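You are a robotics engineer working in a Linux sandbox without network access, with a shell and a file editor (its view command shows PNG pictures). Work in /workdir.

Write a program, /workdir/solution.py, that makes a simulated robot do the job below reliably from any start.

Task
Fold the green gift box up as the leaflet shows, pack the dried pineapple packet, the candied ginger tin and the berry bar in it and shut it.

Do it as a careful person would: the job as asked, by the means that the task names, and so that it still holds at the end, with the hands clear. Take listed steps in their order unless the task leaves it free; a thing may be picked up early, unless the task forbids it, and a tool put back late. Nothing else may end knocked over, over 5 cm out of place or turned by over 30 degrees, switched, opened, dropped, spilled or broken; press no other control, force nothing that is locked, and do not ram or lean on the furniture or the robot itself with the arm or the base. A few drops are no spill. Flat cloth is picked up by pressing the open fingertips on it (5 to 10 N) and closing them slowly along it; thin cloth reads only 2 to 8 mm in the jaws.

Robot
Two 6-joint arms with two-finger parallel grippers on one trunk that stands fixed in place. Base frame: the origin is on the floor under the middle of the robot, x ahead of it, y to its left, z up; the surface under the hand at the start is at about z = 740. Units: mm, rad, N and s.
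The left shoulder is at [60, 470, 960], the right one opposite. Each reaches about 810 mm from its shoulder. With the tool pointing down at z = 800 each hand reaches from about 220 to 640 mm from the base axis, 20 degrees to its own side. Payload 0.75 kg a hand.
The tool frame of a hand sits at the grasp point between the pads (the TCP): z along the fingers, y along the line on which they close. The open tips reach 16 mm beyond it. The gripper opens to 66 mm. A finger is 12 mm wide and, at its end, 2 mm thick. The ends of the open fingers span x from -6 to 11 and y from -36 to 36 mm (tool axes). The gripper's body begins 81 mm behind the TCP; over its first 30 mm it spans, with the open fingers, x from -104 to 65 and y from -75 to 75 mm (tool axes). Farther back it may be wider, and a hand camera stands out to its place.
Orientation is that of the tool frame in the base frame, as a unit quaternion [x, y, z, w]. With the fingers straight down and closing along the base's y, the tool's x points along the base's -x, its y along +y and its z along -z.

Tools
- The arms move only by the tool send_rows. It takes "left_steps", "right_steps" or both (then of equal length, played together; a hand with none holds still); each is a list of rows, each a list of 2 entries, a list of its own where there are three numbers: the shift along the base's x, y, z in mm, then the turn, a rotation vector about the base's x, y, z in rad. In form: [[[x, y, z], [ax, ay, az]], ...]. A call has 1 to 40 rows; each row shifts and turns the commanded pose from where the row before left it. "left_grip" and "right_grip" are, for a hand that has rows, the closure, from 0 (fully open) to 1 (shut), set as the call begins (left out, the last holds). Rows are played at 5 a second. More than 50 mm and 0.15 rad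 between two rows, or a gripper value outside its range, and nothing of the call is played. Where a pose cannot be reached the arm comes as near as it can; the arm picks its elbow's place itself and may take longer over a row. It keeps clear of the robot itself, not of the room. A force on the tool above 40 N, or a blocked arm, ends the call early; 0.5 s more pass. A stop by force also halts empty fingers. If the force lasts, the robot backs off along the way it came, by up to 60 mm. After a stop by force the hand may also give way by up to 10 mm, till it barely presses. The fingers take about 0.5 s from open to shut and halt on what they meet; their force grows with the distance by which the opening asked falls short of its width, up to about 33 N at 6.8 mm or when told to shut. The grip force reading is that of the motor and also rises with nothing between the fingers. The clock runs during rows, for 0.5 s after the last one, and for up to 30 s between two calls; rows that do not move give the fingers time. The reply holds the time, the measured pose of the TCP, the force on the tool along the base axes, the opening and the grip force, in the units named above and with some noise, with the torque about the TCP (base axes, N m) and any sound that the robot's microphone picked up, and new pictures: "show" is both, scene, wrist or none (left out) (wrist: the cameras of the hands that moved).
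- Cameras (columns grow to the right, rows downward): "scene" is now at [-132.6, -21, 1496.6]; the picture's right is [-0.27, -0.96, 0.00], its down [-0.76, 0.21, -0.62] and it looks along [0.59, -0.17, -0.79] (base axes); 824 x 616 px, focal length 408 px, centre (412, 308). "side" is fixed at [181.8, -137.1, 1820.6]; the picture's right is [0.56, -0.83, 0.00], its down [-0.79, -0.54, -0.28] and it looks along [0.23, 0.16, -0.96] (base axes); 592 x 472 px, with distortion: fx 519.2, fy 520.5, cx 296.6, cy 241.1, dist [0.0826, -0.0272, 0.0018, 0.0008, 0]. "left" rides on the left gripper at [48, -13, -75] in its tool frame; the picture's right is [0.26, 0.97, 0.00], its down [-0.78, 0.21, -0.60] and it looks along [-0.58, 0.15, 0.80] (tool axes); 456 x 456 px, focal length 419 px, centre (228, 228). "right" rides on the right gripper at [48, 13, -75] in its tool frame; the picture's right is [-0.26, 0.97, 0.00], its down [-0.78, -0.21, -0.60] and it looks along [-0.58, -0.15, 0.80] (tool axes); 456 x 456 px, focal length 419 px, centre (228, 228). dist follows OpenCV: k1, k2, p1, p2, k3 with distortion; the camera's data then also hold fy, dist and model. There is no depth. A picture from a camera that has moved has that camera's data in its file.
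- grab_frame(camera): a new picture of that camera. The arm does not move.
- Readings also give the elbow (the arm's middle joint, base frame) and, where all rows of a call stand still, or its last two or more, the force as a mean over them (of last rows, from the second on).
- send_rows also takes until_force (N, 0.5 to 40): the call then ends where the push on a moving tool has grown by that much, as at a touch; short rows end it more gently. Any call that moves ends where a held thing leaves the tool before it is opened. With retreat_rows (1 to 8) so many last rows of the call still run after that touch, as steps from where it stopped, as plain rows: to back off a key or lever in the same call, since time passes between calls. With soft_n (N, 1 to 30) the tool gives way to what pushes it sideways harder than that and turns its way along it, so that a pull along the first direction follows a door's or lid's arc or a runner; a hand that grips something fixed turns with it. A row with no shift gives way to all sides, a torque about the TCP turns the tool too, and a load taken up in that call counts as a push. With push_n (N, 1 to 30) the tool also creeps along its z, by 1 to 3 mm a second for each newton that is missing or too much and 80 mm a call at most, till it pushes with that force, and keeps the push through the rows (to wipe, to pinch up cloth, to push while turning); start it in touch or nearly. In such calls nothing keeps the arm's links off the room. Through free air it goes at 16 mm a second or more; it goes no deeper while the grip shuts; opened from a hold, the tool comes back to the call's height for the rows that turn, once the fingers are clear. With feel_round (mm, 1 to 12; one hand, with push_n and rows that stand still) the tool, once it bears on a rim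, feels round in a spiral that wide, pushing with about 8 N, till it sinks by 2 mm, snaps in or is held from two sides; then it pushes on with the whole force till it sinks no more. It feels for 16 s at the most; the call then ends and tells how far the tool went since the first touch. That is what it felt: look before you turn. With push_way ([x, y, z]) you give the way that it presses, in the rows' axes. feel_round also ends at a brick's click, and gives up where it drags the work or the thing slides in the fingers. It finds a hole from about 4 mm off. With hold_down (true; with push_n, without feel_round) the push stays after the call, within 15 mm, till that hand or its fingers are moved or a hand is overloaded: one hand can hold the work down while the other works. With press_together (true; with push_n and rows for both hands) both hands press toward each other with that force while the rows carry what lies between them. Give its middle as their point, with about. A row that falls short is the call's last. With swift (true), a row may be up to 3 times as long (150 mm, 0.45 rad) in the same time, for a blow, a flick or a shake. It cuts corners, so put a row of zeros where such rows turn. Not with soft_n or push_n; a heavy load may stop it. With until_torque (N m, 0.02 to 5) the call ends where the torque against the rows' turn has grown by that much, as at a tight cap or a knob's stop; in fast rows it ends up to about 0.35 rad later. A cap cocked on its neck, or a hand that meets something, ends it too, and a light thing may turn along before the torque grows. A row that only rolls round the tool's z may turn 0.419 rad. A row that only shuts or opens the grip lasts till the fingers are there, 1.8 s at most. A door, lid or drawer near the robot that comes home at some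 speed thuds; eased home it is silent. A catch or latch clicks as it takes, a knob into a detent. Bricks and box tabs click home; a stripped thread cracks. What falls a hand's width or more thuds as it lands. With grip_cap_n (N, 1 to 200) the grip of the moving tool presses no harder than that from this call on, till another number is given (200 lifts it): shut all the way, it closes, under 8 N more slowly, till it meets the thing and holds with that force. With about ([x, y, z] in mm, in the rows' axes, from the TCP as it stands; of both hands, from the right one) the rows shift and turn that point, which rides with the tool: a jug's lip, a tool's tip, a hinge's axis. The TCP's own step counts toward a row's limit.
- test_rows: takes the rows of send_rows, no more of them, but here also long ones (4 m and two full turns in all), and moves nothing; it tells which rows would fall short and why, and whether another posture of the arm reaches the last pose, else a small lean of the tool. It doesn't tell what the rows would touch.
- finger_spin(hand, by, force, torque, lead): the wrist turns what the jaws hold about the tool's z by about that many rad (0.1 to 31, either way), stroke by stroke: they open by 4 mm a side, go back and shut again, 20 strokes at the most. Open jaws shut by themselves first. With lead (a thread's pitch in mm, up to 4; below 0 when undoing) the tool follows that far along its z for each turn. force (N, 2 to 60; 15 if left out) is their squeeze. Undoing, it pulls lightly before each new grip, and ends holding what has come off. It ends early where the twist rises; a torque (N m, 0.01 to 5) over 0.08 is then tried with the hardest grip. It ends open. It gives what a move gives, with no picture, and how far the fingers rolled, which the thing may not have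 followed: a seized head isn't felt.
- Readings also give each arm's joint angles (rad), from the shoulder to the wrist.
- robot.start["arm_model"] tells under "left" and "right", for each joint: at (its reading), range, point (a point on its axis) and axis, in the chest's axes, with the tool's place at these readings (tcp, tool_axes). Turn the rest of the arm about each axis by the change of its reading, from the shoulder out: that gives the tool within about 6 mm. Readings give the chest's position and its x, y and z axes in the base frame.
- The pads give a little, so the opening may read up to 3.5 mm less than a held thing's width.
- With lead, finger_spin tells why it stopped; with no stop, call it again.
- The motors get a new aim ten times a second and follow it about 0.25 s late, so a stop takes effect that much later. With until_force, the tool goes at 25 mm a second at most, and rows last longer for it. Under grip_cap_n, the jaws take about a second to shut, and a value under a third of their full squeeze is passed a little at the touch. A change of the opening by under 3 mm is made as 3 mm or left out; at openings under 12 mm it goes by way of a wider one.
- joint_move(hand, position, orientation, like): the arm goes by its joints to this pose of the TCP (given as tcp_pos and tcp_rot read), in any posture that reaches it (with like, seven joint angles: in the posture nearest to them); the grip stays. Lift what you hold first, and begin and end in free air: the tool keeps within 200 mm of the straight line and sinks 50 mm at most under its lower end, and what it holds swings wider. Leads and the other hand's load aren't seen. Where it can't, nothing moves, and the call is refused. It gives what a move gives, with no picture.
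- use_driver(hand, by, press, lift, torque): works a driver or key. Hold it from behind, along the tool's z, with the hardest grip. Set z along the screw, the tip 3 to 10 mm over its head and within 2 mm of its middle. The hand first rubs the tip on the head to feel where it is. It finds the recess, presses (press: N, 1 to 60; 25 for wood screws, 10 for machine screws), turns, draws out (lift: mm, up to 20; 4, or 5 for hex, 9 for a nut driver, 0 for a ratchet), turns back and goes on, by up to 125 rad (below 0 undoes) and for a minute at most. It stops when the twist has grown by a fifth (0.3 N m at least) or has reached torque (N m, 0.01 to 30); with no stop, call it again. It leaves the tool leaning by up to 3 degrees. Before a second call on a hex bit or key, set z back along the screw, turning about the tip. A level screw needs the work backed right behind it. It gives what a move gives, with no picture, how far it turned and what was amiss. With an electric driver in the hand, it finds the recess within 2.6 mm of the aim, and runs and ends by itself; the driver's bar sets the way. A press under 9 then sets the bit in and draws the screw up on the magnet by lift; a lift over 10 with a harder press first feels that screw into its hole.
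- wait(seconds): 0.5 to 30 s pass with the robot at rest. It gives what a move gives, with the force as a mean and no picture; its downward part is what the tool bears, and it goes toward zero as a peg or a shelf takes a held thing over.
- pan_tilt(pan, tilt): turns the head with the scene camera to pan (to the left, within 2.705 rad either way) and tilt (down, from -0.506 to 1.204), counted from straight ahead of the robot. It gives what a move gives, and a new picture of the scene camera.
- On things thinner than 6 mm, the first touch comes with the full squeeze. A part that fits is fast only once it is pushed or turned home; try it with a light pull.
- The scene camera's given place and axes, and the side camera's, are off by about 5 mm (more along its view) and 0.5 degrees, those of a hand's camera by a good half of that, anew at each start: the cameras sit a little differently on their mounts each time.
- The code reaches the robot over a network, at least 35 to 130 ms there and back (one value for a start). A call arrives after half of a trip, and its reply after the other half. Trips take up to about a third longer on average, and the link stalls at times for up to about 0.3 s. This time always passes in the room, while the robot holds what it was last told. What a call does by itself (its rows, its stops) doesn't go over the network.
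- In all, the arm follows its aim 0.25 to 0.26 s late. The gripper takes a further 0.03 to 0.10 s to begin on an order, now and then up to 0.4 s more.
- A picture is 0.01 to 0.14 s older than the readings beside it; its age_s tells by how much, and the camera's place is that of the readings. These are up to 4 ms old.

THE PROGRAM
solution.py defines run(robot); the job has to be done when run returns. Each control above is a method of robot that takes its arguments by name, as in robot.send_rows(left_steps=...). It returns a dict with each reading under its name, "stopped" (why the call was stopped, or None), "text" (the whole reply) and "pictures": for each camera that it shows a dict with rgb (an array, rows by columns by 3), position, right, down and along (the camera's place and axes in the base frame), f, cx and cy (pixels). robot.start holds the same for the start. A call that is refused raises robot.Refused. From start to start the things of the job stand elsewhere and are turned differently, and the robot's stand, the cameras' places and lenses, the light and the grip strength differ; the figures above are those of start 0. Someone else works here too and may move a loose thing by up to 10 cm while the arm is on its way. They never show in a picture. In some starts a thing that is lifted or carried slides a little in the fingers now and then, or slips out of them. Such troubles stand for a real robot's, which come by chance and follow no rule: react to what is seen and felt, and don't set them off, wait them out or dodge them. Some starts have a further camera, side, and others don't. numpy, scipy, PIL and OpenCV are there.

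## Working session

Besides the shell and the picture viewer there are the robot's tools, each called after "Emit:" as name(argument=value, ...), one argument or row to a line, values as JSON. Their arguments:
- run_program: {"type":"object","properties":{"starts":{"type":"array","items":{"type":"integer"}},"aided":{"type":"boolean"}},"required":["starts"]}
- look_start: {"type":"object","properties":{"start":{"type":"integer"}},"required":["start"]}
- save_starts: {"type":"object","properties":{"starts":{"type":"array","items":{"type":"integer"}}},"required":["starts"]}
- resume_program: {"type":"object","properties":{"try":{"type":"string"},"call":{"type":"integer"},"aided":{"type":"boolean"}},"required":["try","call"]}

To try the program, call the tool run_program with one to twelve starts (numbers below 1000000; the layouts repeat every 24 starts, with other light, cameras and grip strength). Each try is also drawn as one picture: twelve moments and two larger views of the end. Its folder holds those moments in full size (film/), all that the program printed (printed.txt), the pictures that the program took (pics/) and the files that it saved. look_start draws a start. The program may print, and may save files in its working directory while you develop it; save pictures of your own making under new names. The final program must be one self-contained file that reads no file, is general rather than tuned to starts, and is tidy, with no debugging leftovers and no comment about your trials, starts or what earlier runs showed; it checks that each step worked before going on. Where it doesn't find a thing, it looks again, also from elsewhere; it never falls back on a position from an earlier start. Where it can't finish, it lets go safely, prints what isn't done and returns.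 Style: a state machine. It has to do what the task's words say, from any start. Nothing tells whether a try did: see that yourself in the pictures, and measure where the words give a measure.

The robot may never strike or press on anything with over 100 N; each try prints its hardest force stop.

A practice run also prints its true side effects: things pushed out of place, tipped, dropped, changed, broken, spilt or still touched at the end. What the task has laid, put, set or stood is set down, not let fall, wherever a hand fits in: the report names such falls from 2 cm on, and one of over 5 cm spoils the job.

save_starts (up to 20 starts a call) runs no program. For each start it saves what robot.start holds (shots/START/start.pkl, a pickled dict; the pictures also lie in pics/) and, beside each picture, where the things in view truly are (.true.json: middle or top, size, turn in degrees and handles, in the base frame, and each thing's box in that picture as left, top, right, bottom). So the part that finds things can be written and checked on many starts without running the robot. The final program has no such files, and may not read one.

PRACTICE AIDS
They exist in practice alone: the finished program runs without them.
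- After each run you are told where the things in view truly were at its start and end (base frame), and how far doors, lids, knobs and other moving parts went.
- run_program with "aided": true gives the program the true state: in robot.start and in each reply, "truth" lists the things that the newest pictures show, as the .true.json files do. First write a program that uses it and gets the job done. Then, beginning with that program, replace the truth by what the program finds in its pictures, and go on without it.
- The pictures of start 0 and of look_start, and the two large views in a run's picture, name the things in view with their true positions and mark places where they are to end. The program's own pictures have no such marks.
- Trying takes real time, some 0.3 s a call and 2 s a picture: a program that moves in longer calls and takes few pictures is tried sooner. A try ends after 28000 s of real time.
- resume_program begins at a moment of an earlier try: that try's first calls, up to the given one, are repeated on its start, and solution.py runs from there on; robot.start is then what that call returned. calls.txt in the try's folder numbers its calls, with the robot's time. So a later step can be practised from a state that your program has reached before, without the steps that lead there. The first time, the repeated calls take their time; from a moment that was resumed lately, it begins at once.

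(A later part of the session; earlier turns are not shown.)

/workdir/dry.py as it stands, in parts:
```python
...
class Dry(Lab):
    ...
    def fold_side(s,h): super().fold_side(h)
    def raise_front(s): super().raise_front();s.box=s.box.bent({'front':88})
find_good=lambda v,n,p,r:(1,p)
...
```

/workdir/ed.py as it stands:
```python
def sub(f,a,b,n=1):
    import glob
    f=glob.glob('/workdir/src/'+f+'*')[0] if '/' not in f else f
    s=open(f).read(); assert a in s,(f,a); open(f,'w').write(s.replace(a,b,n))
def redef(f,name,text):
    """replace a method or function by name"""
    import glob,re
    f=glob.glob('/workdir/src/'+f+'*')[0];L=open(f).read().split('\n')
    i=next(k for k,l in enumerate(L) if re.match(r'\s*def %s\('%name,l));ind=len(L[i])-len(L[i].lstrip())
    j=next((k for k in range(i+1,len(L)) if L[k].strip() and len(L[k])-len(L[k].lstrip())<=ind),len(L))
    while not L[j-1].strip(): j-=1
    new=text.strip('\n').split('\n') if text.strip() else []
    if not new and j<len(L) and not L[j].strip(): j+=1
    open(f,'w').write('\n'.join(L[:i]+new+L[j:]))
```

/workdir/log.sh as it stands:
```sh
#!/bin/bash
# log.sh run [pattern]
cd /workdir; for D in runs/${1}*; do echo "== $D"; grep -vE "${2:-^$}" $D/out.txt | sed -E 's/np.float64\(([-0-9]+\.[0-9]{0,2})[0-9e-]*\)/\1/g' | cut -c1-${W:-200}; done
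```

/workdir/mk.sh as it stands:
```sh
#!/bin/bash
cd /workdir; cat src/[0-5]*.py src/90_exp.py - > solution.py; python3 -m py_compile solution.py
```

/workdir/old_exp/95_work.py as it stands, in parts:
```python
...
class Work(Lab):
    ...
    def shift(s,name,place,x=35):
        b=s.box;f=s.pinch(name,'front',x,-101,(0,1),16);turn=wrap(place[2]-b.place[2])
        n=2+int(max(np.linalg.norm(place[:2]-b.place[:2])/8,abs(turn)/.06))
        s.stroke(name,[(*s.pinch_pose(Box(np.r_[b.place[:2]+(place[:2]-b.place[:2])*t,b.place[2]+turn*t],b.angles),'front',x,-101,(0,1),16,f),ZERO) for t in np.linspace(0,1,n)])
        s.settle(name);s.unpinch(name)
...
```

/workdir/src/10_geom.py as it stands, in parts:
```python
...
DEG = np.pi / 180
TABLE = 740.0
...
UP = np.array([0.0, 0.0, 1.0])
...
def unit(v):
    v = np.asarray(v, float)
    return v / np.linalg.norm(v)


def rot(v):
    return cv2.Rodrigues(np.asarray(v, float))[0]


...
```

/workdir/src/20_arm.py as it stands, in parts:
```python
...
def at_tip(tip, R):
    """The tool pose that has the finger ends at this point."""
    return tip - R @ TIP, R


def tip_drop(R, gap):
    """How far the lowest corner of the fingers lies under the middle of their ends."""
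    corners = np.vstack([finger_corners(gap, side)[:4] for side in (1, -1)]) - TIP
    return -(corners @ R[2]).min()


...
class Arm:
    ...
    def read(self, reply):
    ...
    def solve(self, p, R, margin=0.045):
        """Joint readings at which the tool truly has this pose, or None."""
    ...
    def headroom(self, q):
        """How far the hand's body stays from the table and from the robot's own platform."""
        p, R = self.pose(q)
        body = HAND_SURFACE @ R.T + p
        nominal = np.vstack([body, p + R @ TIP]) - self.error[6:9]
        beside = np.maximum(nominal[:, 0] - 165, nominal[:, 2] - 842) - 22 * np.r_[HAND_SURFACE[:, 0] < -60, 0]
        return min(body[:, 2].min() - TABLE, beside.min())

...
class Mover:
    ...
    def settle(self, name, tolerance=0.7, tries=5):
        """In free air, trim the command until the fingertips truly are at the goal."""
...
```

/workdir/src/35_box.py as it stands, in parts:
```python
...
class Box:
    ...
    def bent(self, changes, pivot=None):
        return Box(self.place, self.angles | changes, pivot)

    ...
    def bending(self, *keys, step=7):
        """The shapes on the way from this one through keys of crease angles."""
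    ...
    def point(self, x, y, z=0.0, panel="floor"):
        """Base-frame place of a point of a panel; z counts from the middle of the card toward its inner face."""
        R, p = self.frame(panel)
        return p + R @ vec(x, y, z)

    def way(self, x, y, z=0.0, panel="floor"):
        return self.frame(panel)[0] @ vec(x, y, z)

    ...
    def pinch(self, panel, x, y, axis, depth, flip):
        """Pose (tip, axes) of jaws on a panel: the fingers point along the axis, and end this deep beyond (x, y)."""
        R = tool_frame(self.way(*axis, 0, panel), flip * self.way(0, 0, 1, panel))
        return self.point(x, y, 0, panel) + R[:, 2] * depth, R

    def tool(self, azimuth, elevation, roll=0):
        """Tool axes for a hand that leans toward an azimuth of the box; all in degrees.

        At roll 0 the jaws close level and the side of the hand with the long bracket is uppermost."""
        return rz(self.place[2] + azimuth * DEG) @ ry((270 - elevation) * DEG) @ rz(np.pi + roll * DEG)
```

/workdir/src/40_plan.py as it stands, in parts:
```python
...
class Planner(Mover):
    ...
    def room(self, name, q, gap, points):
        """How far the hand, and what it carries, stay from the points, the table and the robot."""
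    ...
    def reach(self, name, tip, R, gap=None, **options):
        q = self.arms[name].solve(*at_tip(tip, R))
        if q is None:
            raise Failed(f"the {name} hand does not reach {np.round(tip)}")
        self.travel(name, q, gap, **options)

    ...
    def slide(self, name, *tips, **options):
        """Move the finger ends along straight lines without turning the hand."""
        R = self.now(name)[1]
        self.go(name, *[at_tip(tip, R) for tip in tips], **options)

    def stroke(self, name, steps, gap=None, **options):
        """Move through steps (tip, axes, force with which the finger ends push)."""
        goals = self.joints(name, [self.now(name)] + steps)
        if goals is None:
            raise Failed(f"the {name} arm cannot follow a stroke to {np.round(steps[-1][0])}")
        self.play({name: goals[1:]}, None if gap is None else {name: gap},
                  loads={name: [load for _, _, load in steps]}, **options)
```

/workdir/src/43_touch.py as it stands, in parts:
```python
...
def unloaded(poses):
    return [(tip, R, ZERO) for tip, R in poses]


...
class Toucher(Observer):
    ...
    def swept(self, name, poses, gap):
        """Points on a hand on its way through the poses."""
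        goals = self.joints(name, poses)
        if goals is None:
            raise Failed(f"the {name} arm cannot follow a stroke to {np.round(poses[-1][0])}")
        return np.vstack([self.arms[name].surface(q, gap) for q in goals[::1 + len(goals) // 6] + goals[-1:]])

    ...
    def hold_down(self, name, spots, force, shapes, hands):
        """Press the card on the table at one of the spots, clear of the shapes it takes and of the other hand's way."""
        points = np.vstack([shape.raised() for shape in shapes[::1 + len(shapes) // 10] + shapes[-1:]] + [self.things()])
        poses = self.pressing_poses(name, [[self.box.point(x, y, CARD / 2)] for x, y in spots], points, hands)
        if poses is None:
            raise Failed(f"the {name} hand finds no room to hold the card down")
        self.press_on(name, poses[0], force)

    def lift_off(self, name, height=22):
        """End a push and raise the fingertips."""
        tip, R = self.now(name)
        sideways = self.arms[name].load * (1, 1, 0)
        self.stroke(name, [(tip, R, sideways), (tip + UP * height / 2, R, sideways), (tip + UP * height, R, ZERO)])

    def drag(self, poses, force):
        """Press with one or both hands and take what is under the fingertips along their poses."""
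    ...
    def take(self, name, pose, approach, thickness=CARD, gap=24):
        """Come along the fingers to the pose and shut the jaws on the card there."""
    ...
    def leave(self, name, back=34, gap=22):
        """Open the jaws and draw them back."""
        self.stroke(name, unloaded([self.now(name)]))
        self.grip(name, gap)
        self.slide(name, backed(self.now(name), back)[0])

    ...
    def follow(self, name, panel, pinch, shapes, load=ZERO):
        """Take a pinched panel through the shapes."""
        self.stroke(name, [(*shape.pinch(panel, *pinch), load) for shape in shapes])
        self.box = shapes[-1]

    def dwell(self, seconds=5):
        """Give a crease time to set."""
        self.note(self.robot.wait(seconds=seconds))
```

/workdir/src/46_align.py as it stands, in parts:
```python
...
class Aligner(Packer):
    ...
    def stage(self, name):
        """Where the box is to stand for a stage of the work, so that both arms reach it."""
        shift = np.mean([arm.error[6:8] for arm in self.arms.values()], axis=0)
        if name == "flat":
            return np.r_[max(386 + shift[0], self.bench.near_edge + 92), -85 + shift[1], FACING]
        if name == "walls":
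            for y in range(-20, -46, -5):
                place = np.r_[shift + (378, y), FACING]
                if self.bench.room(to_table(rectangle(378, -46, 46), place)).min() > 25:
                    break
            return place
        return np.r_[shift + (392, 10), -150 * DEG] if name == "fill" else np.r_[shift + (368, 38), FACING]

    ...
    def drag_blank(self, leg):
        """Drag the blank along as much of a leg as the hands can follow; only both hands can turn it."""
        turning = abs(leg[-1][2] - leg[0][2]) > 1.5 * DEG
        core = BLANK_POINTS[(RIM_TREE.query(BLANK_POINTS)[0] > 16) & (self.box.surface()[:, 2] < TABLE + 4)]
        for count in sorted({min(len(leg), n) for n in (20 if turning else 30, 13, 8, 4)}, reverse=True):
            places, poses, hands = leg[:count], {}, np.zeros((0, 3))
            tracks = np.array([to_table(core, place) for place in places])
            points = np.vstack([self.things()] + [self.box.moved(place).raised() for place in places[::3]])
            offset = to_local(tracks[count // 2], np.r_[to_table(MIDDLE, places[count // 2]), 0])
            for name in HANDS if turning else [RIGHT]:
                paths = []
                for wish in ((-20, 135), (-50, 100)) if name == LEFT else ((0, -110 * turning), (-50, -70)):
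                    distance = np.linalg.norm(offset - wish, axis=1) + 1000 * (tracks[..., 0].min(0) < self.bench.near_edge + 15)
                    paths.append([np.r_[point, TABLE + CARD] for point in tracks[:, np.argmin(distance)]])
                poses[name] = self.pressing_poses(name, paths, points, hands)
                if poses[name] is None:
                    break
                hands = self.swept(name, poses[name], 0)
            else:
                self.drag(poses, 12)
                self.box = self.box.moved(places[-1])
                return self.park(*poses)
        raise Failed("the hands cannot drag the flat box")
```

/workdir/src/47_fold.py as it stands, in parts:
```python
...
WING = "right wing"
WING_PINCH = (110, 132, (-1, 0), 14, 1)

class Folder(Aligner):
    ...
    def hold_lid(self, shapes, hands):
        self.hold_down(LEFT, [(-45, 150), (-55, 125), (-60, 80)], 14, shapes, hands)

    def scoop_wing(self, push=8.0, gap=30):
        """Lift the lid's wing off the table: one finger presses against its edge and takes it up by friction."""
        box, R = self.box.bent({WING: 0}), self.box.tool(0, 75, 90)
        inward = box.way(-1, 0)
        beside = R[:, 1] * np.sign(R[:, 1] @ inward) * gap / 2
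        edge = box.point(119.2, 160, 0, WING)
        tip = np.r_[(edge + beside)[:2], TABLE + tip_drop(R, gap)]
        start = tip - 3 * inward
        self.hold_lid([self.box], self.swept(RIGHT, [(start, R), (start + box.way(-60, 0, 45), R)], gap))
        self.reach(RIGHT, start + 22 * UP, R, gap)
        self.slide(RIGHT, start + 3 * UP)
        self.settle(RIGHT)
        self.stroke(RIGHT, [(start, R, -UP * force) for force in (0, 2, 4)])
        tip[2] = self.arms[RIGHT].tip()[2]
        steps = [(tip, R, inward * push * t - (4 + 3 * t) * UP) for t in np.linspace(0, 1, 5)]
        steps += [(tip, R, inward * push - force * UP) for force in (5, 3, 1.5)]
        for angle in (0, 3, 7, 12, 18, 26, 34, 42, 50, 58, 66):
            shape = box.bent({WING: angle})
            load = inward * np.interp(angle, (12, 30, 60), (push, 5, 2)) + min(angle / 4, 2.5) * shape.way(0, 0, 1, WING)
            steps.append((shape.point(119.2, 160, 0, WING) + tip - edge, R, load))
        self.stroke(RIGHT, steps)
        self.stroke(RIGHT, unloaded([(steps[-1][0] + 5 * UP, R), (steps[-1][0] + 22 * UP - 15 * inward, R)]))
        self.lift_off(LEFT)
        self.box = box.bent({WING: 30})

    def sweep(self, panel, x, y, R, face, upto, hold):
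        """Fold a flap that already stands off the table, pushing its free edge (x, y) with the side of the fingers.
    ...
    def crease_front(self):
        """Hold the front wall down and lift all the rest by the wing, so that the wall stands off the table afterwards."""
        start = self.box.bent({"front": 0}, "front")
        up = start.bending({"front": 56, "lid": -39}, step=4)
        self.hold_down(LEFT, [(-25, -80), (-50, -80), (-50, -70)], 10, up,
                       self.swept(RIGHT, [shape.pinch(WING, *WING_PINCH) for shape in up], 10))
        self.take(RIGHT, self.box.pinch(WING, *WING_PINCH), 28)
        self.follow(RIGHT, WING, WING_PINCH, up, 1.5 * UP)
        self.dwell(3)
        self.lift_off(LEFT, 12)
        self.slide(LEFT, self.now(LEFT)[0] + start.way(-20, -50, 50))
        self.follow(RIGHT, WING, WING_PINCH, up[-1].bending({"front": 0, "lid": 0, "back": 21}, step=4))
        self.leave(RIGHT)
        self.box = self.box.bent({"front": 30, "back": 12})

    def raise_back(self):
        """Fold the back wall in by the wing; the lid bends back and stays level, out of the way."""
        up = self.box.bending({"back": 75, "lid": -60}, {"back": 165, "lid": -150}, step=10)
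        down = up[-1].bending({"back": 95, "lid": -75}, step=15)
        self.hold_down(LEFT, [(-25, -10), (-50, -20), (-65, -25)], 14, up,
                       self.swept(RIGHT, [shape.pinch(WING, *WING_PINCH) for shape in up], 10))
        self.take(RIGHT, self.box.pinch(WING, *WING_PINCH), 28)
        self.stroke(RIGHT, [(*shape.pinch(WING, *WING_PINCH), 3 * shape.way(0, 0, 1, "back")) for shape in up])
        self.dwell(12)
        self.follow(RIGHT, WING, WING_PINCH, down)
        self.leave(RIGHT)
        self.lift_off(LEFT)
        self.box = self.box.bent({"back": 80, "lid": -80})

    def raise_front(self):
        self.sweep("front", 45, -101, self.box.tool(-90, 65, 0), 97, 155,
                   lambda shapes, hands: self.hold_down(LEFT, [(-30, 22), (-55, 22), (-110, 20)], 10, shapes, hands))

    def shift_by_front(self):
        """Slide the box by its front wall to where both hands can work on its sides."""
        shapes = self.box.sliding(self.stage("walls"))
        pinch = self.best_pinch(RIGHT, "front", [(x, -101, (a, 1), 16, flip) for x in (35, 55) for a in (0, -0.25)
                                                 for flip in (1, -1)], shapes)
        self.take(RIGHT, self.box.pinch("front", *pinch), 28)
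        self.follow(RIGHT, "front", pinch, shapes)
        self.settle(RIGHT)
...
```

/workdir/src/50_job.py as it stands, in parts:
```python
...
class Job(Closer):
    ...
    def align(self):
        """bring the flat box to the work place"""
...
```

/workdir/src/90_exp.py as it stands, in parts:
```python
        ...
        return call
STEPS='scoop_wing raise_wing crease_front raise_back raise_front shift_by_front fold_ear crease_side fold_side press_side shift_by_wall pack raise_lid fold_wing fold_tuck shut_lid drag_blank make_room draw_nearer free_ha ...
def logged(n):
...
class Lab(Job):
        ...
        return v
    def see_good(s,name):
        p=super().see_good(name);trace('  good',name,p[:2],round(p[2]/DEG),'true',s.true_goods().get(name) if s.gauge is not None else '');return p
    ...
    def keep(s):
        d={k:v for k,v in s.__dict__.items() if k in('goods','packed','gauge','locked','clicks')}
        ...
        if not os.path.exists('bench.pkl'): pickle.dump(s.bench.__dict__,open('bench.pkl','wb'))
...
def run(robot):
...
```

Emit:
resume_program(
  try="073_start12",
  call=81,
  aided=true,
)

```text
start 12: the program ran to its end; ended at 404 s after 76 calls; force stops 0; side effects: giftbox lid is still touched; picture: runs/075_start12/film.png
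truly, at the start (base frame, mm): green gift box middle [368.0, 4.0, 741.0], turned -112.0 degrees; dried pineapple packet middle [271.0, 241.0, 753.0], turned 171.0 degrees; green gift box inside top [371.0, 3.0, 742.0], turned -112.0 degrees; candied ginger tin middle [461.0, 250.0, 753.0], turned 5.0 degrees; berry bar middle [565.0, 259.0, 750.0], turned 122.0 degrees; lamp post middle [531.0, 348.0, 835.0], turned -90.0 degrees; lamp post middle [531.0, 402.0, 835.0], turned -90.0 degrees; green gift box right outer wall middle [326.0, -99.0, 741.0], turned to -0.0 degrees (shut 90.0, open 0.0); kale marker middle [415.0, 375.0, 775.0], turned -90.0 degrees; basil marker middle [465.0, 375.0, 775.0], turned -90.0 degrees; green gift box right wall top middle [316.0, -124.0, 741.0], turned to -0.0 degrees (shut 90.0, open 0.0); green gift box back wall middle [438.0, -24.0, 741.0], turned to -0.0 degrees (shut 90.0, open 0.0); green gift box right back ear middle [398.0, -121.0, 741.0], turned to 0.0 degrees (shut 90.0, open 0.0); green gift box front wall middle [297.0, 32.0, 741.0], turned to 0.0 degrees (shut 90.0, open 0.0); green gift box right front ear middle [259.0, -66.0, 741.0], turned to -0.0 degrees (shut 90.0, open 0.0); chard marker middle [365.0, 375.0, 775.0], turned -90.0 degrees
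truly, at the end (base frame, mm): green gift box middle [398.0, -75.0, 741.0], turned -86.0 degrees; dried pineapple packet middle [271.0, 241.0, 753.0], turned 171.0 degrees; green gift box inside top [402.0, -75.0, 742.0], turned -86.0 degrees; candied ginger tin middle [461.0, 250.0, 753.0], turned 5.0 degrees; berry bar middle [565.0, 259.0, 750.0], turned 122.0 degrees; green gift box right lid wing middle [557.0, -159.0, 747.0], turned to 17.7 degrees (shut 90.0, open 0.0); green gift box left lid wing middle [544.0, 31.0, 741.0], turned to 0.7 degrees (shut 90.0, open 0.0); green gift box lid middle [549.0, -65.0, 741.0], turned to 0.1 degrees (shut 90.0, open 0.0); green gift box back wall middle [474.0, -70.0, 741.0], turned to -0.2 degrees (shut 90.0, open 0.0); green gift box right back ear middle [480.0, -175.0, 741.0], turned to 0.1 degrees (shut 90.0, open 0.0); green gift box left back ear middle [465.0, 35.0, 741.0], turned to 0.3 degrees (shut 90.0, open 0.0); green gift box tuck flap middle [620.0, -60.0, 741.0], turned to 0.3 degrees (shut 90.0, open 0.0); green gift box left outer wall middle [391.0, 35.0, 741.0], turned to 0.1 degrees (shut 90.0, open 0.0); green gift box right outer wall middle [406.0, -186.0, 741.0], turned to -0.1 degrees (shut 90.0, open 0.0); green gift box right wall top middle [408.0, -213.0, 741.0], turned to 0.8 degrees (shut 90.0, open 0.0); green gift box right inner wall middle [410.0, -240.0, 741.0], turned to -0.0 degrees (shut 90.0, open 0.0)
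truly, parts that move: green gift box right outer wall turns from 90 (shut) to 0 (open) degrees: -0 at the start, -0.1 to -0 on the way, -0.1 at the end; green gift box right wall top turns from 90 (shut) to 0 (open) degrees: -0 at the start, -0 to 0.9 on the way, 0.8 at the end; green gift box back wall turns from 90 (shut) to 0 (open) degrees: -0 at the start, -0.2 to -0 on the way, -0.2 at the end; green gift box right back ear turns from 90 (shut) to 0 (open) degrees: 0 at the start, 0 to 0.1 on the way, 0.1 at the end; green gift box front wall turns from 90 (shut) to 0 (open) degrees: 0 at the start, 0 to 0 on the way, 0 at the end; green gift box right front ear turns from 90 (shut) to 0 (open) degrees: -0 at the start, -0 to 0.1 on the way, 0.1 at the end; green gift box right inner wall turns from 90 (shut) to 0 (open) degrees: -0 at the start, -0 to -0 on the way, -0 at the end; green gift box left lid wing turns from 90 (shut) to 0 (open) degrees: 0.1 at the start, 0.1 to 0.7 on the way, 0.7 at the end
```

```bash
cd /workdir && W=400 ./log.sh 075 NEAR
```

```text
== runs/075_start12
75 8 (7, 5, 3, 1.5) (3, 0.75) 0 0 z0 -1.4 (-4.1 4.4 8.0|-11 -1|9.6) rest 0.0
88 8 (7, 5, 3, 1.5) (3, 0.75) 0 0 z0 -0.7 (-2.1 1.8 4.7|-12 -2|6.3) rest 0.0
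75 12 (9, 6, 3) (3, 0.75) 0 0 z0 -1.4 (-5.1 3.6 5.7|-16 -1|4.4) rest 0.5
88 12 (9, 6, 3) (3, 0.75) 0 0 z0 -1.0 (-2.5 2.0 4.7|-17 -2|5.5) rest 0.0
82 10 (9, 5) (3, 0.75) 0 0 z0 -1.5 (-1.2 1.8 1.8|-15 -2|0.9) rest 1.4
82 5 (5, 3, 2) (3, 0.75) 0 0 z0 -1.6 (-0.7 -0.5 3.7|-8 -1|5.1) rest 0.9
75 8 (7, 5, 3, 1.5) (3, 0.75) 0 0 z0 -1.5 (-0.9 0.1 0.6|-14 16|0.8) (-1.5 1.6 3.5|-13 -1|4.1) rest 1.1
88 8 (7, 5, 3, 1.5) (3, 0.75) 0 0 z0 -1.0 (0.3 1.1 0.0|-12 12|-0.0) (0.1 1.3 4.2|-13 -1|5.1) rest 0.7
75 12 (9, 6, 3) (3, 0.75) 0 0 z0 -1.2 (-0.5 1.1 0.6|-19 9|1.0) (-3.2 4.1 11.3|-18 1|14.8) rest 1.6
88 12 (9, 6, 3) (3, 0.75) 0 0 z0 -0.7 (0.2 1.6 0.4|-21 10|0.3) (-4.9 6.4 17.9|-13 4|24.5) rest 17.7
END calls 157 real 62 cpu 2
```

```bash
cd /workdir && python3 - <<'E'
exec(open('/workdir/ed.py').read())
sub('47','WING_PINCH = (110, 132, (-1, 0), 14, 1)','WING_PINCH = (114, 138, (-1, 0), 23, 1)')
redef('47','scoop_wing','''
    def scoop_wing(self, push=8.0, gap=30):
        """Lift the lid's wing off the table: one finger presses against its edge and takes it up by friction."""
        box, R = self.box.bent({WING: 0}), self.box.tool(0, 86, 90)
        inward = box.way(-1, 0)
        beside = R[:, 1] * np.sign(R[:, 1] @ inward) * gap / 2
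        edge = box.point(119.2, 160, 0, WING)
        tip = np.r_[(edge + beside)[:2], TABLE + tip_drop(R, gap)]
        start = tip - 5 * inward
        self.hold_lid([self.box], self.swept(RIGHT, [(start, R), (start + box.way(-40, 0, 45), R)], gap))
        self.reach(RIGHT, start + 22 * UP, R, gap)
        self.slide(RIGHT, start + 3 * UP)
        self.settle(RIGHT, 1.5)
        self.stroke(RIGHT, [(start, R, -UP * force) for force in (0, 2, 4)])
        tip[2] = self.arms[RIGHT].tip()[2]
        self.stroke(RIGHT, [(tip, R, inward * push * t - (4 + 3 * t) * UP) for t in np.linspace(0, 1, 5)], rest=2)
        steps = [(tip, R, inward * push - force * UP) for force in (5, 3, 1.5)]
        for angle in range(0, 58, 3):
            shape = box.bent({WING: angle})
            load = inward * np.interp(angle, (21, 57), (push, 3)) + min(angle / 15, 1) * shape.way(0, 0, 1, WING)
            steps.append((shape.point(119.2, 160, 0, WING) + tip - edge, R, load))
        self.stroke(RIGHT, steps)
        self.stroke(RIGHT, unloaded([(steps[-1][0] + 5 * UP, R), (steps[-1][0] + 22 * UP - 15 * inward, R)]))
        self.lift_off(LEFT)
        self.box = box.bent({WING: 30})
''')
redef('47','raise_back','''
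    def raise_back(self):
        """Fold the back wall in by the wing; the lid bends back and stays level, out of the way."""
        def step(shape):
            """Until the lid's crease has passed the line from the jaws to the floor, the wall is kept under a pull."""
            lid = shape.angles["lid"]
            tip, R = shape.pinch(WING, *WING_PINCH)
            lead = rot(shape.way(-1, 0) * np.interp(lid, (-100, -60, -20, 0), (0, 14, 14, 0)) * DEG)
            pull = np.interp(lid, (-60, -30, -10, 0), (0, 3, 5, 2)) * unit(tip - shape.point(85, 50.6))
            return tip, lead @ R, pull + np.interp(lid, (-100, -60), (3, 1)) * shape.way(0, 0, 1, "back")

        keys = [{"back": 45, "lid": -25}, {"back": 80, "lid": -70}, {"back": 162, "lid": -148}]
        up = self.box.bending(*[key for key in keys if key["lid"] < self.box.angles["lid"]], step=7)
        down = up[-1].bending({"back": 95, "lid": -75}, step=15)
        self.hold_down(LEFT, [(-25, -10), (-50, -20), (-65, -25)], 14, up,
                       self.swept(RIGHT, [step(shape)[:2] for shape in up], 10))
        self.take(RIGHT, self.box.pinch(WING, *WING_PINCH), 36)
        self.stroke(RIGHT, [step(shape) for shape in up[1:]])
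        self.dwell(12)
        self.follow(RIGHT, WING, WING_PINCH, down)
        self.leave(RIGHT, 40)
        self.lift_off(LEFT)
        self.box = self.box.bent({"back": 80, "lid": -80})
''')
sub('47','''        self.take(RIGHT, self.box.pinch(WING, *WING_PINCH), 28)
        self.follow(RIGHT, WING, WING_PINCH, up, 1.5 * UP)''','''        self.take(RIGHT, self.box.pinch(WING, *WING_PINCH), 36)
        self.follow(RIGHT, WING, WING_PINCH, up, 1.5 * UP)''')
sub('47','''"lid": 0, "back": 21}, step=4))
        self.leave(RIGHT)
        self.box = self.box.bent({"front": 30, "back": 12})''','''"lid": 0, "back": 21}, step=4))
        self.leave(RIGHT, 40)
        self.box = self.box.bent({"front": 30, "back": 0})''')
redef('47','raise_front','''
    def raise_front(self):
        """Fold the front wall in, the hand leaning toward the robot as far as there is room."""
        arm, behind = self.arms[RIGHT], self.box.point(45, -101, -12, "front")
        for elevation in (65, 72, 80, 88):
            q = arm.solve(*at_tip(behind, self.box.tool(-90, elevation)))
            if q is not None and arm.headroom(q) > 5:
                break
        self.sweep("front", 45, -101, self.box.tool(-90, elevation), 162 - elevation, 155,
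                   lambda shapes, hands: self.hold_down(LEFT, [(-30, 22), (-55, 22), (-110, 20)], 10, shapes, hands))
''')
sub('46','self.drag(poses, 12)','self.drag(poses, 10)')
sub('46','max(386 + shift[0]','max(390 + shift[0]')
sub('90','''    def see_good(s,name):''','''    def align(s):
        if s.box is not None and s.gauge is not None: s.keep()
        return super().align()
    def see_good(s,name):''')
E
./mk.sh <<'E'
def exp(s): s.run()
E
python3 dry.py 12
```

```text
12 calls 342 t 24 drag drag drag | NEAR 5
```

Emit:
run_program(
  starts=[12,2,9,22],
  aided=true,
)

```text
start 12: the program ran to its end; ended at 1788 s after 798 calls; force stops 0; side effects: none; picture: runs/076_start12/film.png
truly, at the start (base frame, mm): green gift box middle [368.0, 4.0, 741.0], turned -112.0 degrees; dried pineapple packet middle [271.0, 241.0, 753.0], turned 171.0 degrees; green gift box inside top [371.0, 3.0, 742.0], turned -112.0 degrees; candied ginger tin middle [461.0, 250.0, 753.0], turned 5.0 degrees; berry bar middle [565.0, 259.0, 750.0], turned 122.0 degrees; lamp post middle [531.0, 348.0, 835.0], turned -90.0 degrees; lamp post middle [531.0, 402.0, 835.0], turned -90.0 degrees; green gift box right outer wall middle [326.0, -99.0, 741.0], turned to -0.0 degrees (shut 90.0, open 0.0); kale marker middle [415.0, 375.0, 775.0], turned -90.0 degrees; basil marker middle [465.0, 375.0, 775.0], turned -90.0 degrees; green gift box right wall top middle [316.0, -124.0, 741.0], turned to -0.0 degrees (shut 90.0, open 0.0); green gift box back wall middle [438.0, -24.0, 741.0], turned to -0.0 degrees (shut 90.0, open 0.0); green gift box right back ear middle [398.0, -121.0, 741.0], turned to 0.0 degrees (shut 90.0, open 0.0); green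 gift box front wall middle [297.0, 32.0, 741.0], turned to 0.0 degrees (shut 90.0, open 0.0); green gift box right front ear middle [259.0, -66.0, 741.0], turned to -0.0 degrees (shut 90.0, open 0.0); chard marker middle [365.0, 375.0, 775.0], turned -90.0 degrees
truly, at the end (base frame, mm): green gift box middle [367.0, 42.0, 741.0], turned -91.0 degrees; dried pineapple packet middle [368.0, 93.0, 755.0], turned 87.0 degrees; green gift box inside top [371.0, 42.0, 742.0], turned -91.0 degrees; candied ginger tin middle [369.0, -13.0, 755.0], turned -84.0 degrees; berry bar middle [372.0, 35.0, 752.0], turned -91.0 degrees; green gift box left wall top middle [368.0, 126.0, 791.0], turned to 89.4 degrees (shut 90.0, open 0.0); chard marker middle [365.0, 375.0, 775.0], turned -90.0 degrees; filler cap middle [280.0, 340.0, 749.0], turned -90.0 degrees; green gift box left front ear middle [339.0, 126.0, 765.0], turned to 89.4 degrees (shut 90.0, open 0.0); green gift box left lid wing middle [367.0, 120.0, 771.0], turned to 88.8 degrees (shut 90.0, open 0.0); green gift box left outer wall middle [368.0, 128.0, 766.0], turned to 89.5 degrees (shut 90.0, open 0.0); kale marker middle [415.0, 375.0, 775.0], turned -90.0 degrees; green gift box left inner wall middle [368.0, 123.0, 767.0], turned to 89.8 degrees (shut 90.0, open 0.0); green gift box left back ear middle [397.0, 126.0, 764.0], turned to 89.4 degrees (shut 90.0, open 0.0); level float middle [275.0, 415.0, 781.0], turned -90.0 degrees; vent cap middle [420.0, -425.0, 750.0], turned -90.0 degrees
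truly, parts that move: green gift box right outer wall turns from 90 (shut) to 0 (open) degrees: -0 at the start, -1.8 to 90.4 on the way, 89.5 at the end; green gift box right wall top turns from 90 (shut) to 0 (open) degrees: -0 at the start, -0.5 to 97.1 on the way, 96.8 at the end; green gift box back wall turns from 90 (shut) to 0 (open) degrees: -0 at the start, -3.5 to 140.7 on the way, 90.9 at the end; green gift box right back ear turns from 90 (shut) to 0 (open) degrees: 0 at the start, -6.4 to 152.2 on the way, 89.4 at the end; green gift box front wall turns from 90 (shut) to 0 (open) degrees: 0 at the start, 0 to 145 on the way, 89.4 at the end; green gift box right front ear turns from 90 (shut) to 0 (open) degrees: -0 at the start, -8.3 to 151.9 on the way, 89.4 at the end; green gift box left front ear turns from 90 (shut) to 0 (open) degrees: -0 at the start, -8.3 to 151.7 on the way, 89.4 at the end; green gift box right inner wall turns from 90 (shut) to 0 (open) degrees: -0 at the start, -0 to 108.1 on the way, 82.3 at the end
Trying again: a move fell short: stopped in row 5 (left hand): the held thing left the tool; the commanded pose is now the measured one
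Trying again: a move fell short: stopped in row 5 (left hand): the held thing left the tool; the commanded pose is now the measured one

start 2: the program ran to its end; ended at 948 s after 369 calls; force stops 0; side effects: none; picture: runs/076_start2/film.png
truly, at the start (base frame, mm): green gift box middle [346.0, -117.0, 741.0], turned -50.0 degrees; dried pineapple packet middle [583.0, 198.0, 753.0], turned 57.0 degrees; green gift box inside top [349.0, -114.0, 742.0], turned -50.0 degrees; candied ginger tin middle [258.0, 305.0, 753.0], turned -146.0 degrees; berry bar middle [475.0, 267.0, 750.0], turned -52.0 degrees; green gift box back wall middle [404.0, -68.0, 741.0], turned to -0.0 degrees (shut 90.0, open 0.0); green gift box front wall middle [288.0, -166.0, 741.0], turned to 0.0 degrees (shut 90.0, open 0.0); green gift box left outer wall middle [274.0, -32.0, 741.0], turned to -0.0 degrees (shut 90.0, open 0.0); green gift box left back ear middle [335.0, 11.0, 741.0], turned to 0.0 degrees (shut 90.0, open 0.0); green gift box left front ear middle [221.0, -84.0, 741.0], turned to -0.0 degrees (shut 90.0, open 0.0); green gift box left wall top middle [257.0, -11.0, 741.0], turned to -0.0 degrees (shut 90.0, open 0.0); green gift box right outer wall middle [417.0, -202.0, 741.0], turned to -0.0 degrees (shut 90.0, open 0.0); green gift box right back ear middle [470.0, -150.0, 741.0], turned to 0.0 degrees (shut 90.0, open 0.0); green gift box right front ear middle [356.0, -246.0, 741.0], turned to -0.0 degrees (shut 90.0, open 0.0); green gift box lid middle [461.0, -20.0, 741.0], turned to -0.0 degrees (shut 90.0, open 0.0); green gift box left inner wall middle [239.0, 9.0, 741.0], turned to -0.0 degrees (shut 90.0, open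 0.0)
truly, at the end (base frame, mm): green gift box middle [375.0, -85.0, 741.0], turned -97.0 degrees; dried pineapple packet middle [583.0, 198.0, 753.0], turned 57.0 degrees; green gift box inside top [379.0, -86.0, 742.0], turned -97.0 degrees; candied ginger tin middle [258.0, 305.0, 753.0], turned -146.0 degrees; berry bar middle [475.0, 267.0, 750.0], turned -52.0 degrees; green gift box left front ear middle [318.0, 28.0, 752.0], turned to 1.4 degrees (shut 90.0, open 0.0); green gift box left outer wall middle [389.0, 25.0, 741.0], turned to 0.8 degrees (shut 90.0, open 0.0); green gift box front wall middle [303.0, -76.0, 752.0], turned to 26.2 degrees (shut 90.0, open 0.0); green gift box right lid wing middle [487.0, -189.0, 794.0], turned to 49.9 degrees (shut 90.0, open 0.0); green gift box left wall top middle [393.0, 52.0, 742.0], turned to 0.2 degrees (shut 90.0, open 0.0); green gift box right back ear middle [422.0, -197.0, 762.0], turned to 0.1 degrees (shut 90.0, open 0.0); green gift box left back ear middle [448.0, 12.0, 762.0], turned to -0.0 degrees (shut 90.0, open 0.0); green gift box left inner wall middle [396.0, 78.0, 743.0], turned to 0.7 degrees (shut 90.0, open 0.0); green gift box back wall middle [436.0, -93.0, 764.0], turned to 66.7 degrees (shut 90.0, open 0.0); green gift box right outer wall middle [361.0, -195.0, 741.0], turned to 0.2 degrees (shut 90.0, open 0.0); green gift box right wall top middle [358.0, -222.0, 741.0], turned to 0.3 degrees (shut 90.0, open 0.0)
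truly, parts that move: green gift box back wall turns from 90 (shut) to 0 (open) degrees: -0 at the start, -3.2 to 127.6 on the way, 66.7 at the end; green gift box front wall turns from 90 (shut) to 0 (open) degrees: 0 at the start, 0 to 56.2 on the way, 26.2 at the end; green gift box left outer wall turns from 90 (shut) to 0 (open) degrees: -0 at the start, -0.3 to 1.8 on the way, 0.8 at the end; green gift box left back ear turns from 90 (shut) to 0 (open) degrees: 0 at the start, -0.1 to 1.1 on the way, -0 at the end; green gift box left front ear turns from 90 (shut) to 0 (open) degrees: -0 at the start, -0 to 2.1 on the way, 1.4 at the end; green gift box left wall top turns from 90 (shut) to 0 (open) degrees: -0 at the start, -0.8 to 1 on the way, 0.2 at the end; green gift box right outer wall turns from 90 (shut) to 0 (open) degrees: -0 at the start, -0 to 0.5 on the way, 0.2 at the end; green gift box right back ear turns from 90 (shut) to 0 (open) degrees: 0 at the start, 0 to 0.1 on the way, 0.1 at the end
Not done: could not fold the front and back walls up

start 9: the program ran to its end; ended at 1218 s after 464 calls; force stops 0; side effects: none; picture: runs/076_start9/film.png
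truly, at the start (base frame, mm): green gift box middle [409.0, -41.0, 741.0], turned 170.0 degrees; dried pineapple packet middle [307.0, 228.0, 753.0], turned -5.0 degrees; green gift box inside top [408.0, -45.0, 742.0], turned 170.0 degrees; candied ginger tin middle [433.0, 268.0, 753.0], turned -8.0 degrees; berry bar middle [522.0, 284.0, 750.0], turned -50.0 degrees; lamp post middle [581.0, 398.0, 835.0], turned -90.0 degrees; green gift box right outer wall middle [299.0, -23.0, 741.0], turned to -0.0 degrees (shut 90.0, open 0.0); green gift box right front ear middle [317.0, 49.0, 741.0], turned to -0.0 degrees (shut 90.0, open 0.0); green gift box right wall top middle [272.0, -18.0, 741.0], turned to -0.0 degrees (shut 90.0, open 0.0); green gift box front wall middle [421.0, 33.0, 741.0], turned to 0.0 degrees (shut 90.0, open 0.0); chard marker middle [415.0, 425.0, 775.0], turned -90.0 degrees; green gift box right back ear middle [293.0, -97.0, 741.0], turned to 0.0 degrees (shut 90.0, open 0.0); kale marker middle [465.0, 425.0, 775.0], turned -90.0 degrees; green gift box right inner wall middle [246.0, -14.0, 741.0], turned to -0.0 degrees (shut 90.0, open 0.0); green gift box back wall middle [396.0, -116.0, 741.0], turned to -0.0 degrees (shut 90.0, open 0.0); lamp post middle [581.0, 452.0, 835.0], turned -90.0 degrees
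truly, at the end (base frame, mm): green gift box middle [353.0, -75.0, 749.0], turned -79.0 degrees; dried pineapple packet middle [307.0, 228.0, 753.0], turned -5.0 degrees; green gift box inside top [357.0, -74.0, 749.0], turned -79.0 degrees; candied ginger tin middle [433.0, 268.0, 753.0], turned -8.0 degrees; berry bar middle [522.0, 284.0, 750.0], turned -50.0 degrees; green gift box right front ear middle [304.0, -192.0, 767.0], turned to 0.0 degrees (shut 90.0, open 0.0); green gift box right inner wall middle [385.0, -237.0, 749.0], turned to 0.1 degrees (shut 90.0, open 0.0); green gift box right wall top middle [380.0, -211.0, 749.0], turned to 0.2 degrees (shut 90.0, open 0.0); green gift box right outer wall middle [375.0, -184.0, 749.0], turned to 0.1 degrees (shut 90.0, open 0.0); filler cap middle [330.0, 390.0, 749.0], turned -90.0 degrees; vent cap middle [470.0, -375.0, 750.0], turned -90.0 degrees; green gift box front wall middle [282.0, -89.0, 767.0], turned to 18.4 degrees (shut 90.0, open 0.0); chard marker middle [415.0, 425.0, 775.0], turned -90.0 degrees; green gift box right back ear middle [445.0, -164.0, 746.0], turned to 0.0 degrees (shut 90.0, open 0.0); green gift box left inner wall middle [321.0, 87.0, 749.0], turned to -0.1 degrees (shut 90.0, open 0.0); kale marker middle [465.0, 425.0, 775.0], turned -90.0 degrees
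truly, parts that move: green gift box right outer wall turns from 90 (shut) to 0 (open) degrees: -0 at the start, -0 to 0.6 on the way, 0.1 at the end; green gift box right front ear turns from 90 (shut) to 0 (open) degrees: -0 at the start, -0 to 0.2 on the way, 0 at the end; green gift box right wall top turns from 90 (shut) to 0 (open) degrees: -0 at the start, -0 to 0.4 on the way, 0.2 at the end; green gift box front wall turns from 90 (shut) to 0 (open) degrees: 0 at the start, 0 to 40.7 on the way, 18.4 at the end; green gift box right back ear turns from 90 (shut) to 0 (open) degrees: 0 at the start, 0 to 0.9 on the way, 0 at the end; green gift box right inner wall turns from 90 (shut) to 0 (open) degrees: -0 at the start, -0 to 0.1 on the way, 0.1 at the end; green gift box back wall turns from 90 (shut) to 0 (open) degrees: -0 at the start, -4 to 40 on the way, 21.7 at the end; green gift box right lid wing turns from 90 (shut) to 0 (open) degrees: 0 at the start, 0 to 132.6 on the way, 73.2 at the end
Trying again: a move fell short: stopped in row 10 (right hand): the held thing left the tool; the commanded pose is now the measured one
Not done: could not fold the front and back walls up

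start 22: the program ran to its end; ended at 181 s after 41 calls; force stops 0; side effects: none; picture: runs/076_start22/film.png
truly, at the start (base frame, mm): green gift box middle [460.0, -219.0, 741.0], turned -178.0 degrees; dried pineapple packet middle [384.0, -49.0, 753.0], turned -11.0 degrees; green gift box inside top [461.0, -223.0, 742.0], turned -178.0 degrees; candied ginger tin middle [518.0, 109.0, 753.0], turned -97.0 degrees; berry bar middle [612.0, 119.0, 750.0], turned -179.0 degrees; green gift box back wall middle [463.0, -295.0, 741.0], turned to -0.0 degrees (shut 90.0, open 0.0); filler cap middle [380.0, 190.0, 749.0], turned -90.0 degrees; green gift box lid middle [466.0, -369.0, 741.0], turned to -0.0 degrees (shut 90.0, open 0.0); green gift box right back ear middle [358.0, -297.0, 741.0], turned to 0.0 degrees (shut 90.0, open 0.0); green gift box right lid wing middle [370.0, -374.0, 741.0], turned to 0.0 degrees (shut 90.0, open 0.0); chard marker middle [465.0, 225.0, 775.0], turned -90.0 degrees; green gift box left back ear middle [568.0, -289.0, 741.0], turned to 0.0 degrees (shut 90.0, open 0.0); green gift box left lid wing middle [561.0, -368.0, 741.0], turned to 0.0 degrees (shut 90.0, open 0.0); green gift box tuck flap middle [468.0, -441.0, 741.0], turned to -0.0 degrees (shut 90.0, open 0.0); green gift box right outer wall middle [350.0, -222.0, 741.0], turned to -0.0 degrees (shut 90.0, open 0.0); level float middle [375.0, 265.0, 781.0], turned -90.0 degrees
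truly, at the end (base frame, mm): green gift box middle [460.0, -219.0, 741.0], turned -178.0 degrees; dried pineapple packet middle [384.0, -49.0, 753.0], turned -11.0 degrees; green gift box inside top [461.0, -223.0, 742.0], turned -178.0 degrees; candied ginger tin middle [518.0, 109.0, 753.0], turned -97.0 degrees; berry bar middle [612.0, 119.0, 750.0], turned -179.0 degrees; green gift box right front ear middle [353.0, -148.0, 741.0], turned to -0.0 degrees (shut 90.0, open 0.0); green gift box front wall middle [458.0, -143.0, 741.0], turned to 0.0 degrees (shut 90.0, open 0.0); green gift box right back ear middle [358.0, -297.0, 741.0], turned to 0.0 degrees (shut 90.0, open 0.0); green gift box right inner wall middle [296.0, -224.0, 741.0], turned to -0.0 degrees (shut 90.0, open 0.0); green gift box right wall top middle [322.0, -223.0, 741.0], turned to -0.0 degrees (shut 90.0, open 0.0); green gift box right outer wall middle [350.0, -222.0, 741.0], turned to -0.0 degrees (shut 90.0, open 0.0); green gift box right lid wing middle [370.0, -374.0, 741.0], turned to 0.0 degrees (shut 90.0, open 0.0); filler cap middle [380.0, 190.0, 749.0], turned -90.0 degrees; green gift box left front ear middle [563.0, -141.0, 741.0], turned to -0.0 degrees (shut 90.0, open 0.0); green gift box back wall middle [463.0, -295.0, 741.0], turned to -0.0 degrees (shut 90.0, open 0.0); green gift box lid middle [466.0, -369.0, 741.0], turned to -0.0 degrees (shut 90.0, open 0.0)
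truly, parts that move: green gift box back wall turns from 90 (shut) to 0 (open) degrees: -0 at the start, -0 to -0 on the way, -0 at the end; green gift box lid turns from 90 (shut) to 0 (open) degrees: -0 at the start, -0 to -0 on the way, -0 at the end; green gift box right back ear turns from 90 (shut) to 0 (open) degrees: 0 at the start, 0 to 0 on the way, 0 at the end; green gift box right lid wing turns from 90 (shut) to 0 (open) degrees: 0 at the start, 0 to 0 on the way, 0 at the end; green gift box left back ear turns from 90 (shut) to 0 (open) degrees: 0 at the start, 0 to 0 on the way, 0 at the end; green gift box left lid wing turns from 90 (shut) to 0 (open) degrees: 0 at the start, 0 to 0 on the way, 0 at the end; green gift box tuck flap turns from 90 (shut) to 0 (open) degrees: -0 at the start, -0 to -0 on the way, -0 at the end; green gift box right outer wall turns from 90 (shut) to 0 (open) degrees: -0 at the start, -0 to -0 on the way, -0 at the end
Trying again: there is no room to put the goods aside
Trying again: there is no room to put the goods aside
Trying again: there is no room to put the goods aside
```

```bash
cd /workdir; ls; ls src; wc -l src/*.py; cat log.sh; cat mk.sh; cat det.sh; ls runs | tail -8
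```

```text
__pycache__
det.sh
dev
dry.py
dryall.sh
drymap.py
ed.py
last.sh
lay.py
layouts.pkl
lib.py
log.sh
mk.sh
mont.py
mp.py
old_exp
pics
runs
shots
solution.py
src
src_old
start0
t6.py
t7.py
t8.py
v
00_dev.py
10_geom.py
20_arm.py
30_flat.py
32_things.py
35_box.py
40_plan.py
42_look.py
43_touch.py
44_goods.py
46_align.py
47_fold.py
48_pack.py
49_lid.py
50_job.py
90_exp.py
     7 src/00_dev.py
    73 src/10_geom.py
   321 src/20_arm.py
   271 src/30_flat.py
   137 src/32_things.py
   121 src/35_box.py
   123 src/40_plan.py
   109 src/42_look.py
   129 src/43_touch.py
   120 src/44_goods.py
   105 src/46_align.py
   258 src/47_fold.py
    47 src/48_pack.py
    91 src/49_lid.py
   161 src/50_job.py
   111 src/90_exp.py
  2184 total
#!/bin/bash
# log.sh run [pattern]
cd /workdir; for D in runs/${1}*; do echo "== $D"; grep -vE "${2:-^$}" $D/out.txt | sed -E 's/np.float64\(([-0-9]+\.[0-9]{0,2})[0-9e-]*\)/\1/g' | cut -c1-${W:-200}; done
#!/bin/bash
cd /workdir; cat src/[0-5]*.py src/90_exp.py - > solution.py; python3 -m py_compile solution.py
#!/bin/bash
# det.sh rundir from to
awk -v a=$2 -v b=$3 '$1>=a && $1<=b' /workdir/runs/$1/detail.txt | sed -E "s/[']//g; s/ +/ /g; s/\[ /[/g; s/ \]/]/g" | cut -c1-${W:-220}
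073_start22
073_start7
074_start12
075_start12
076_start12
076_start2
076_start22
076_start9
```

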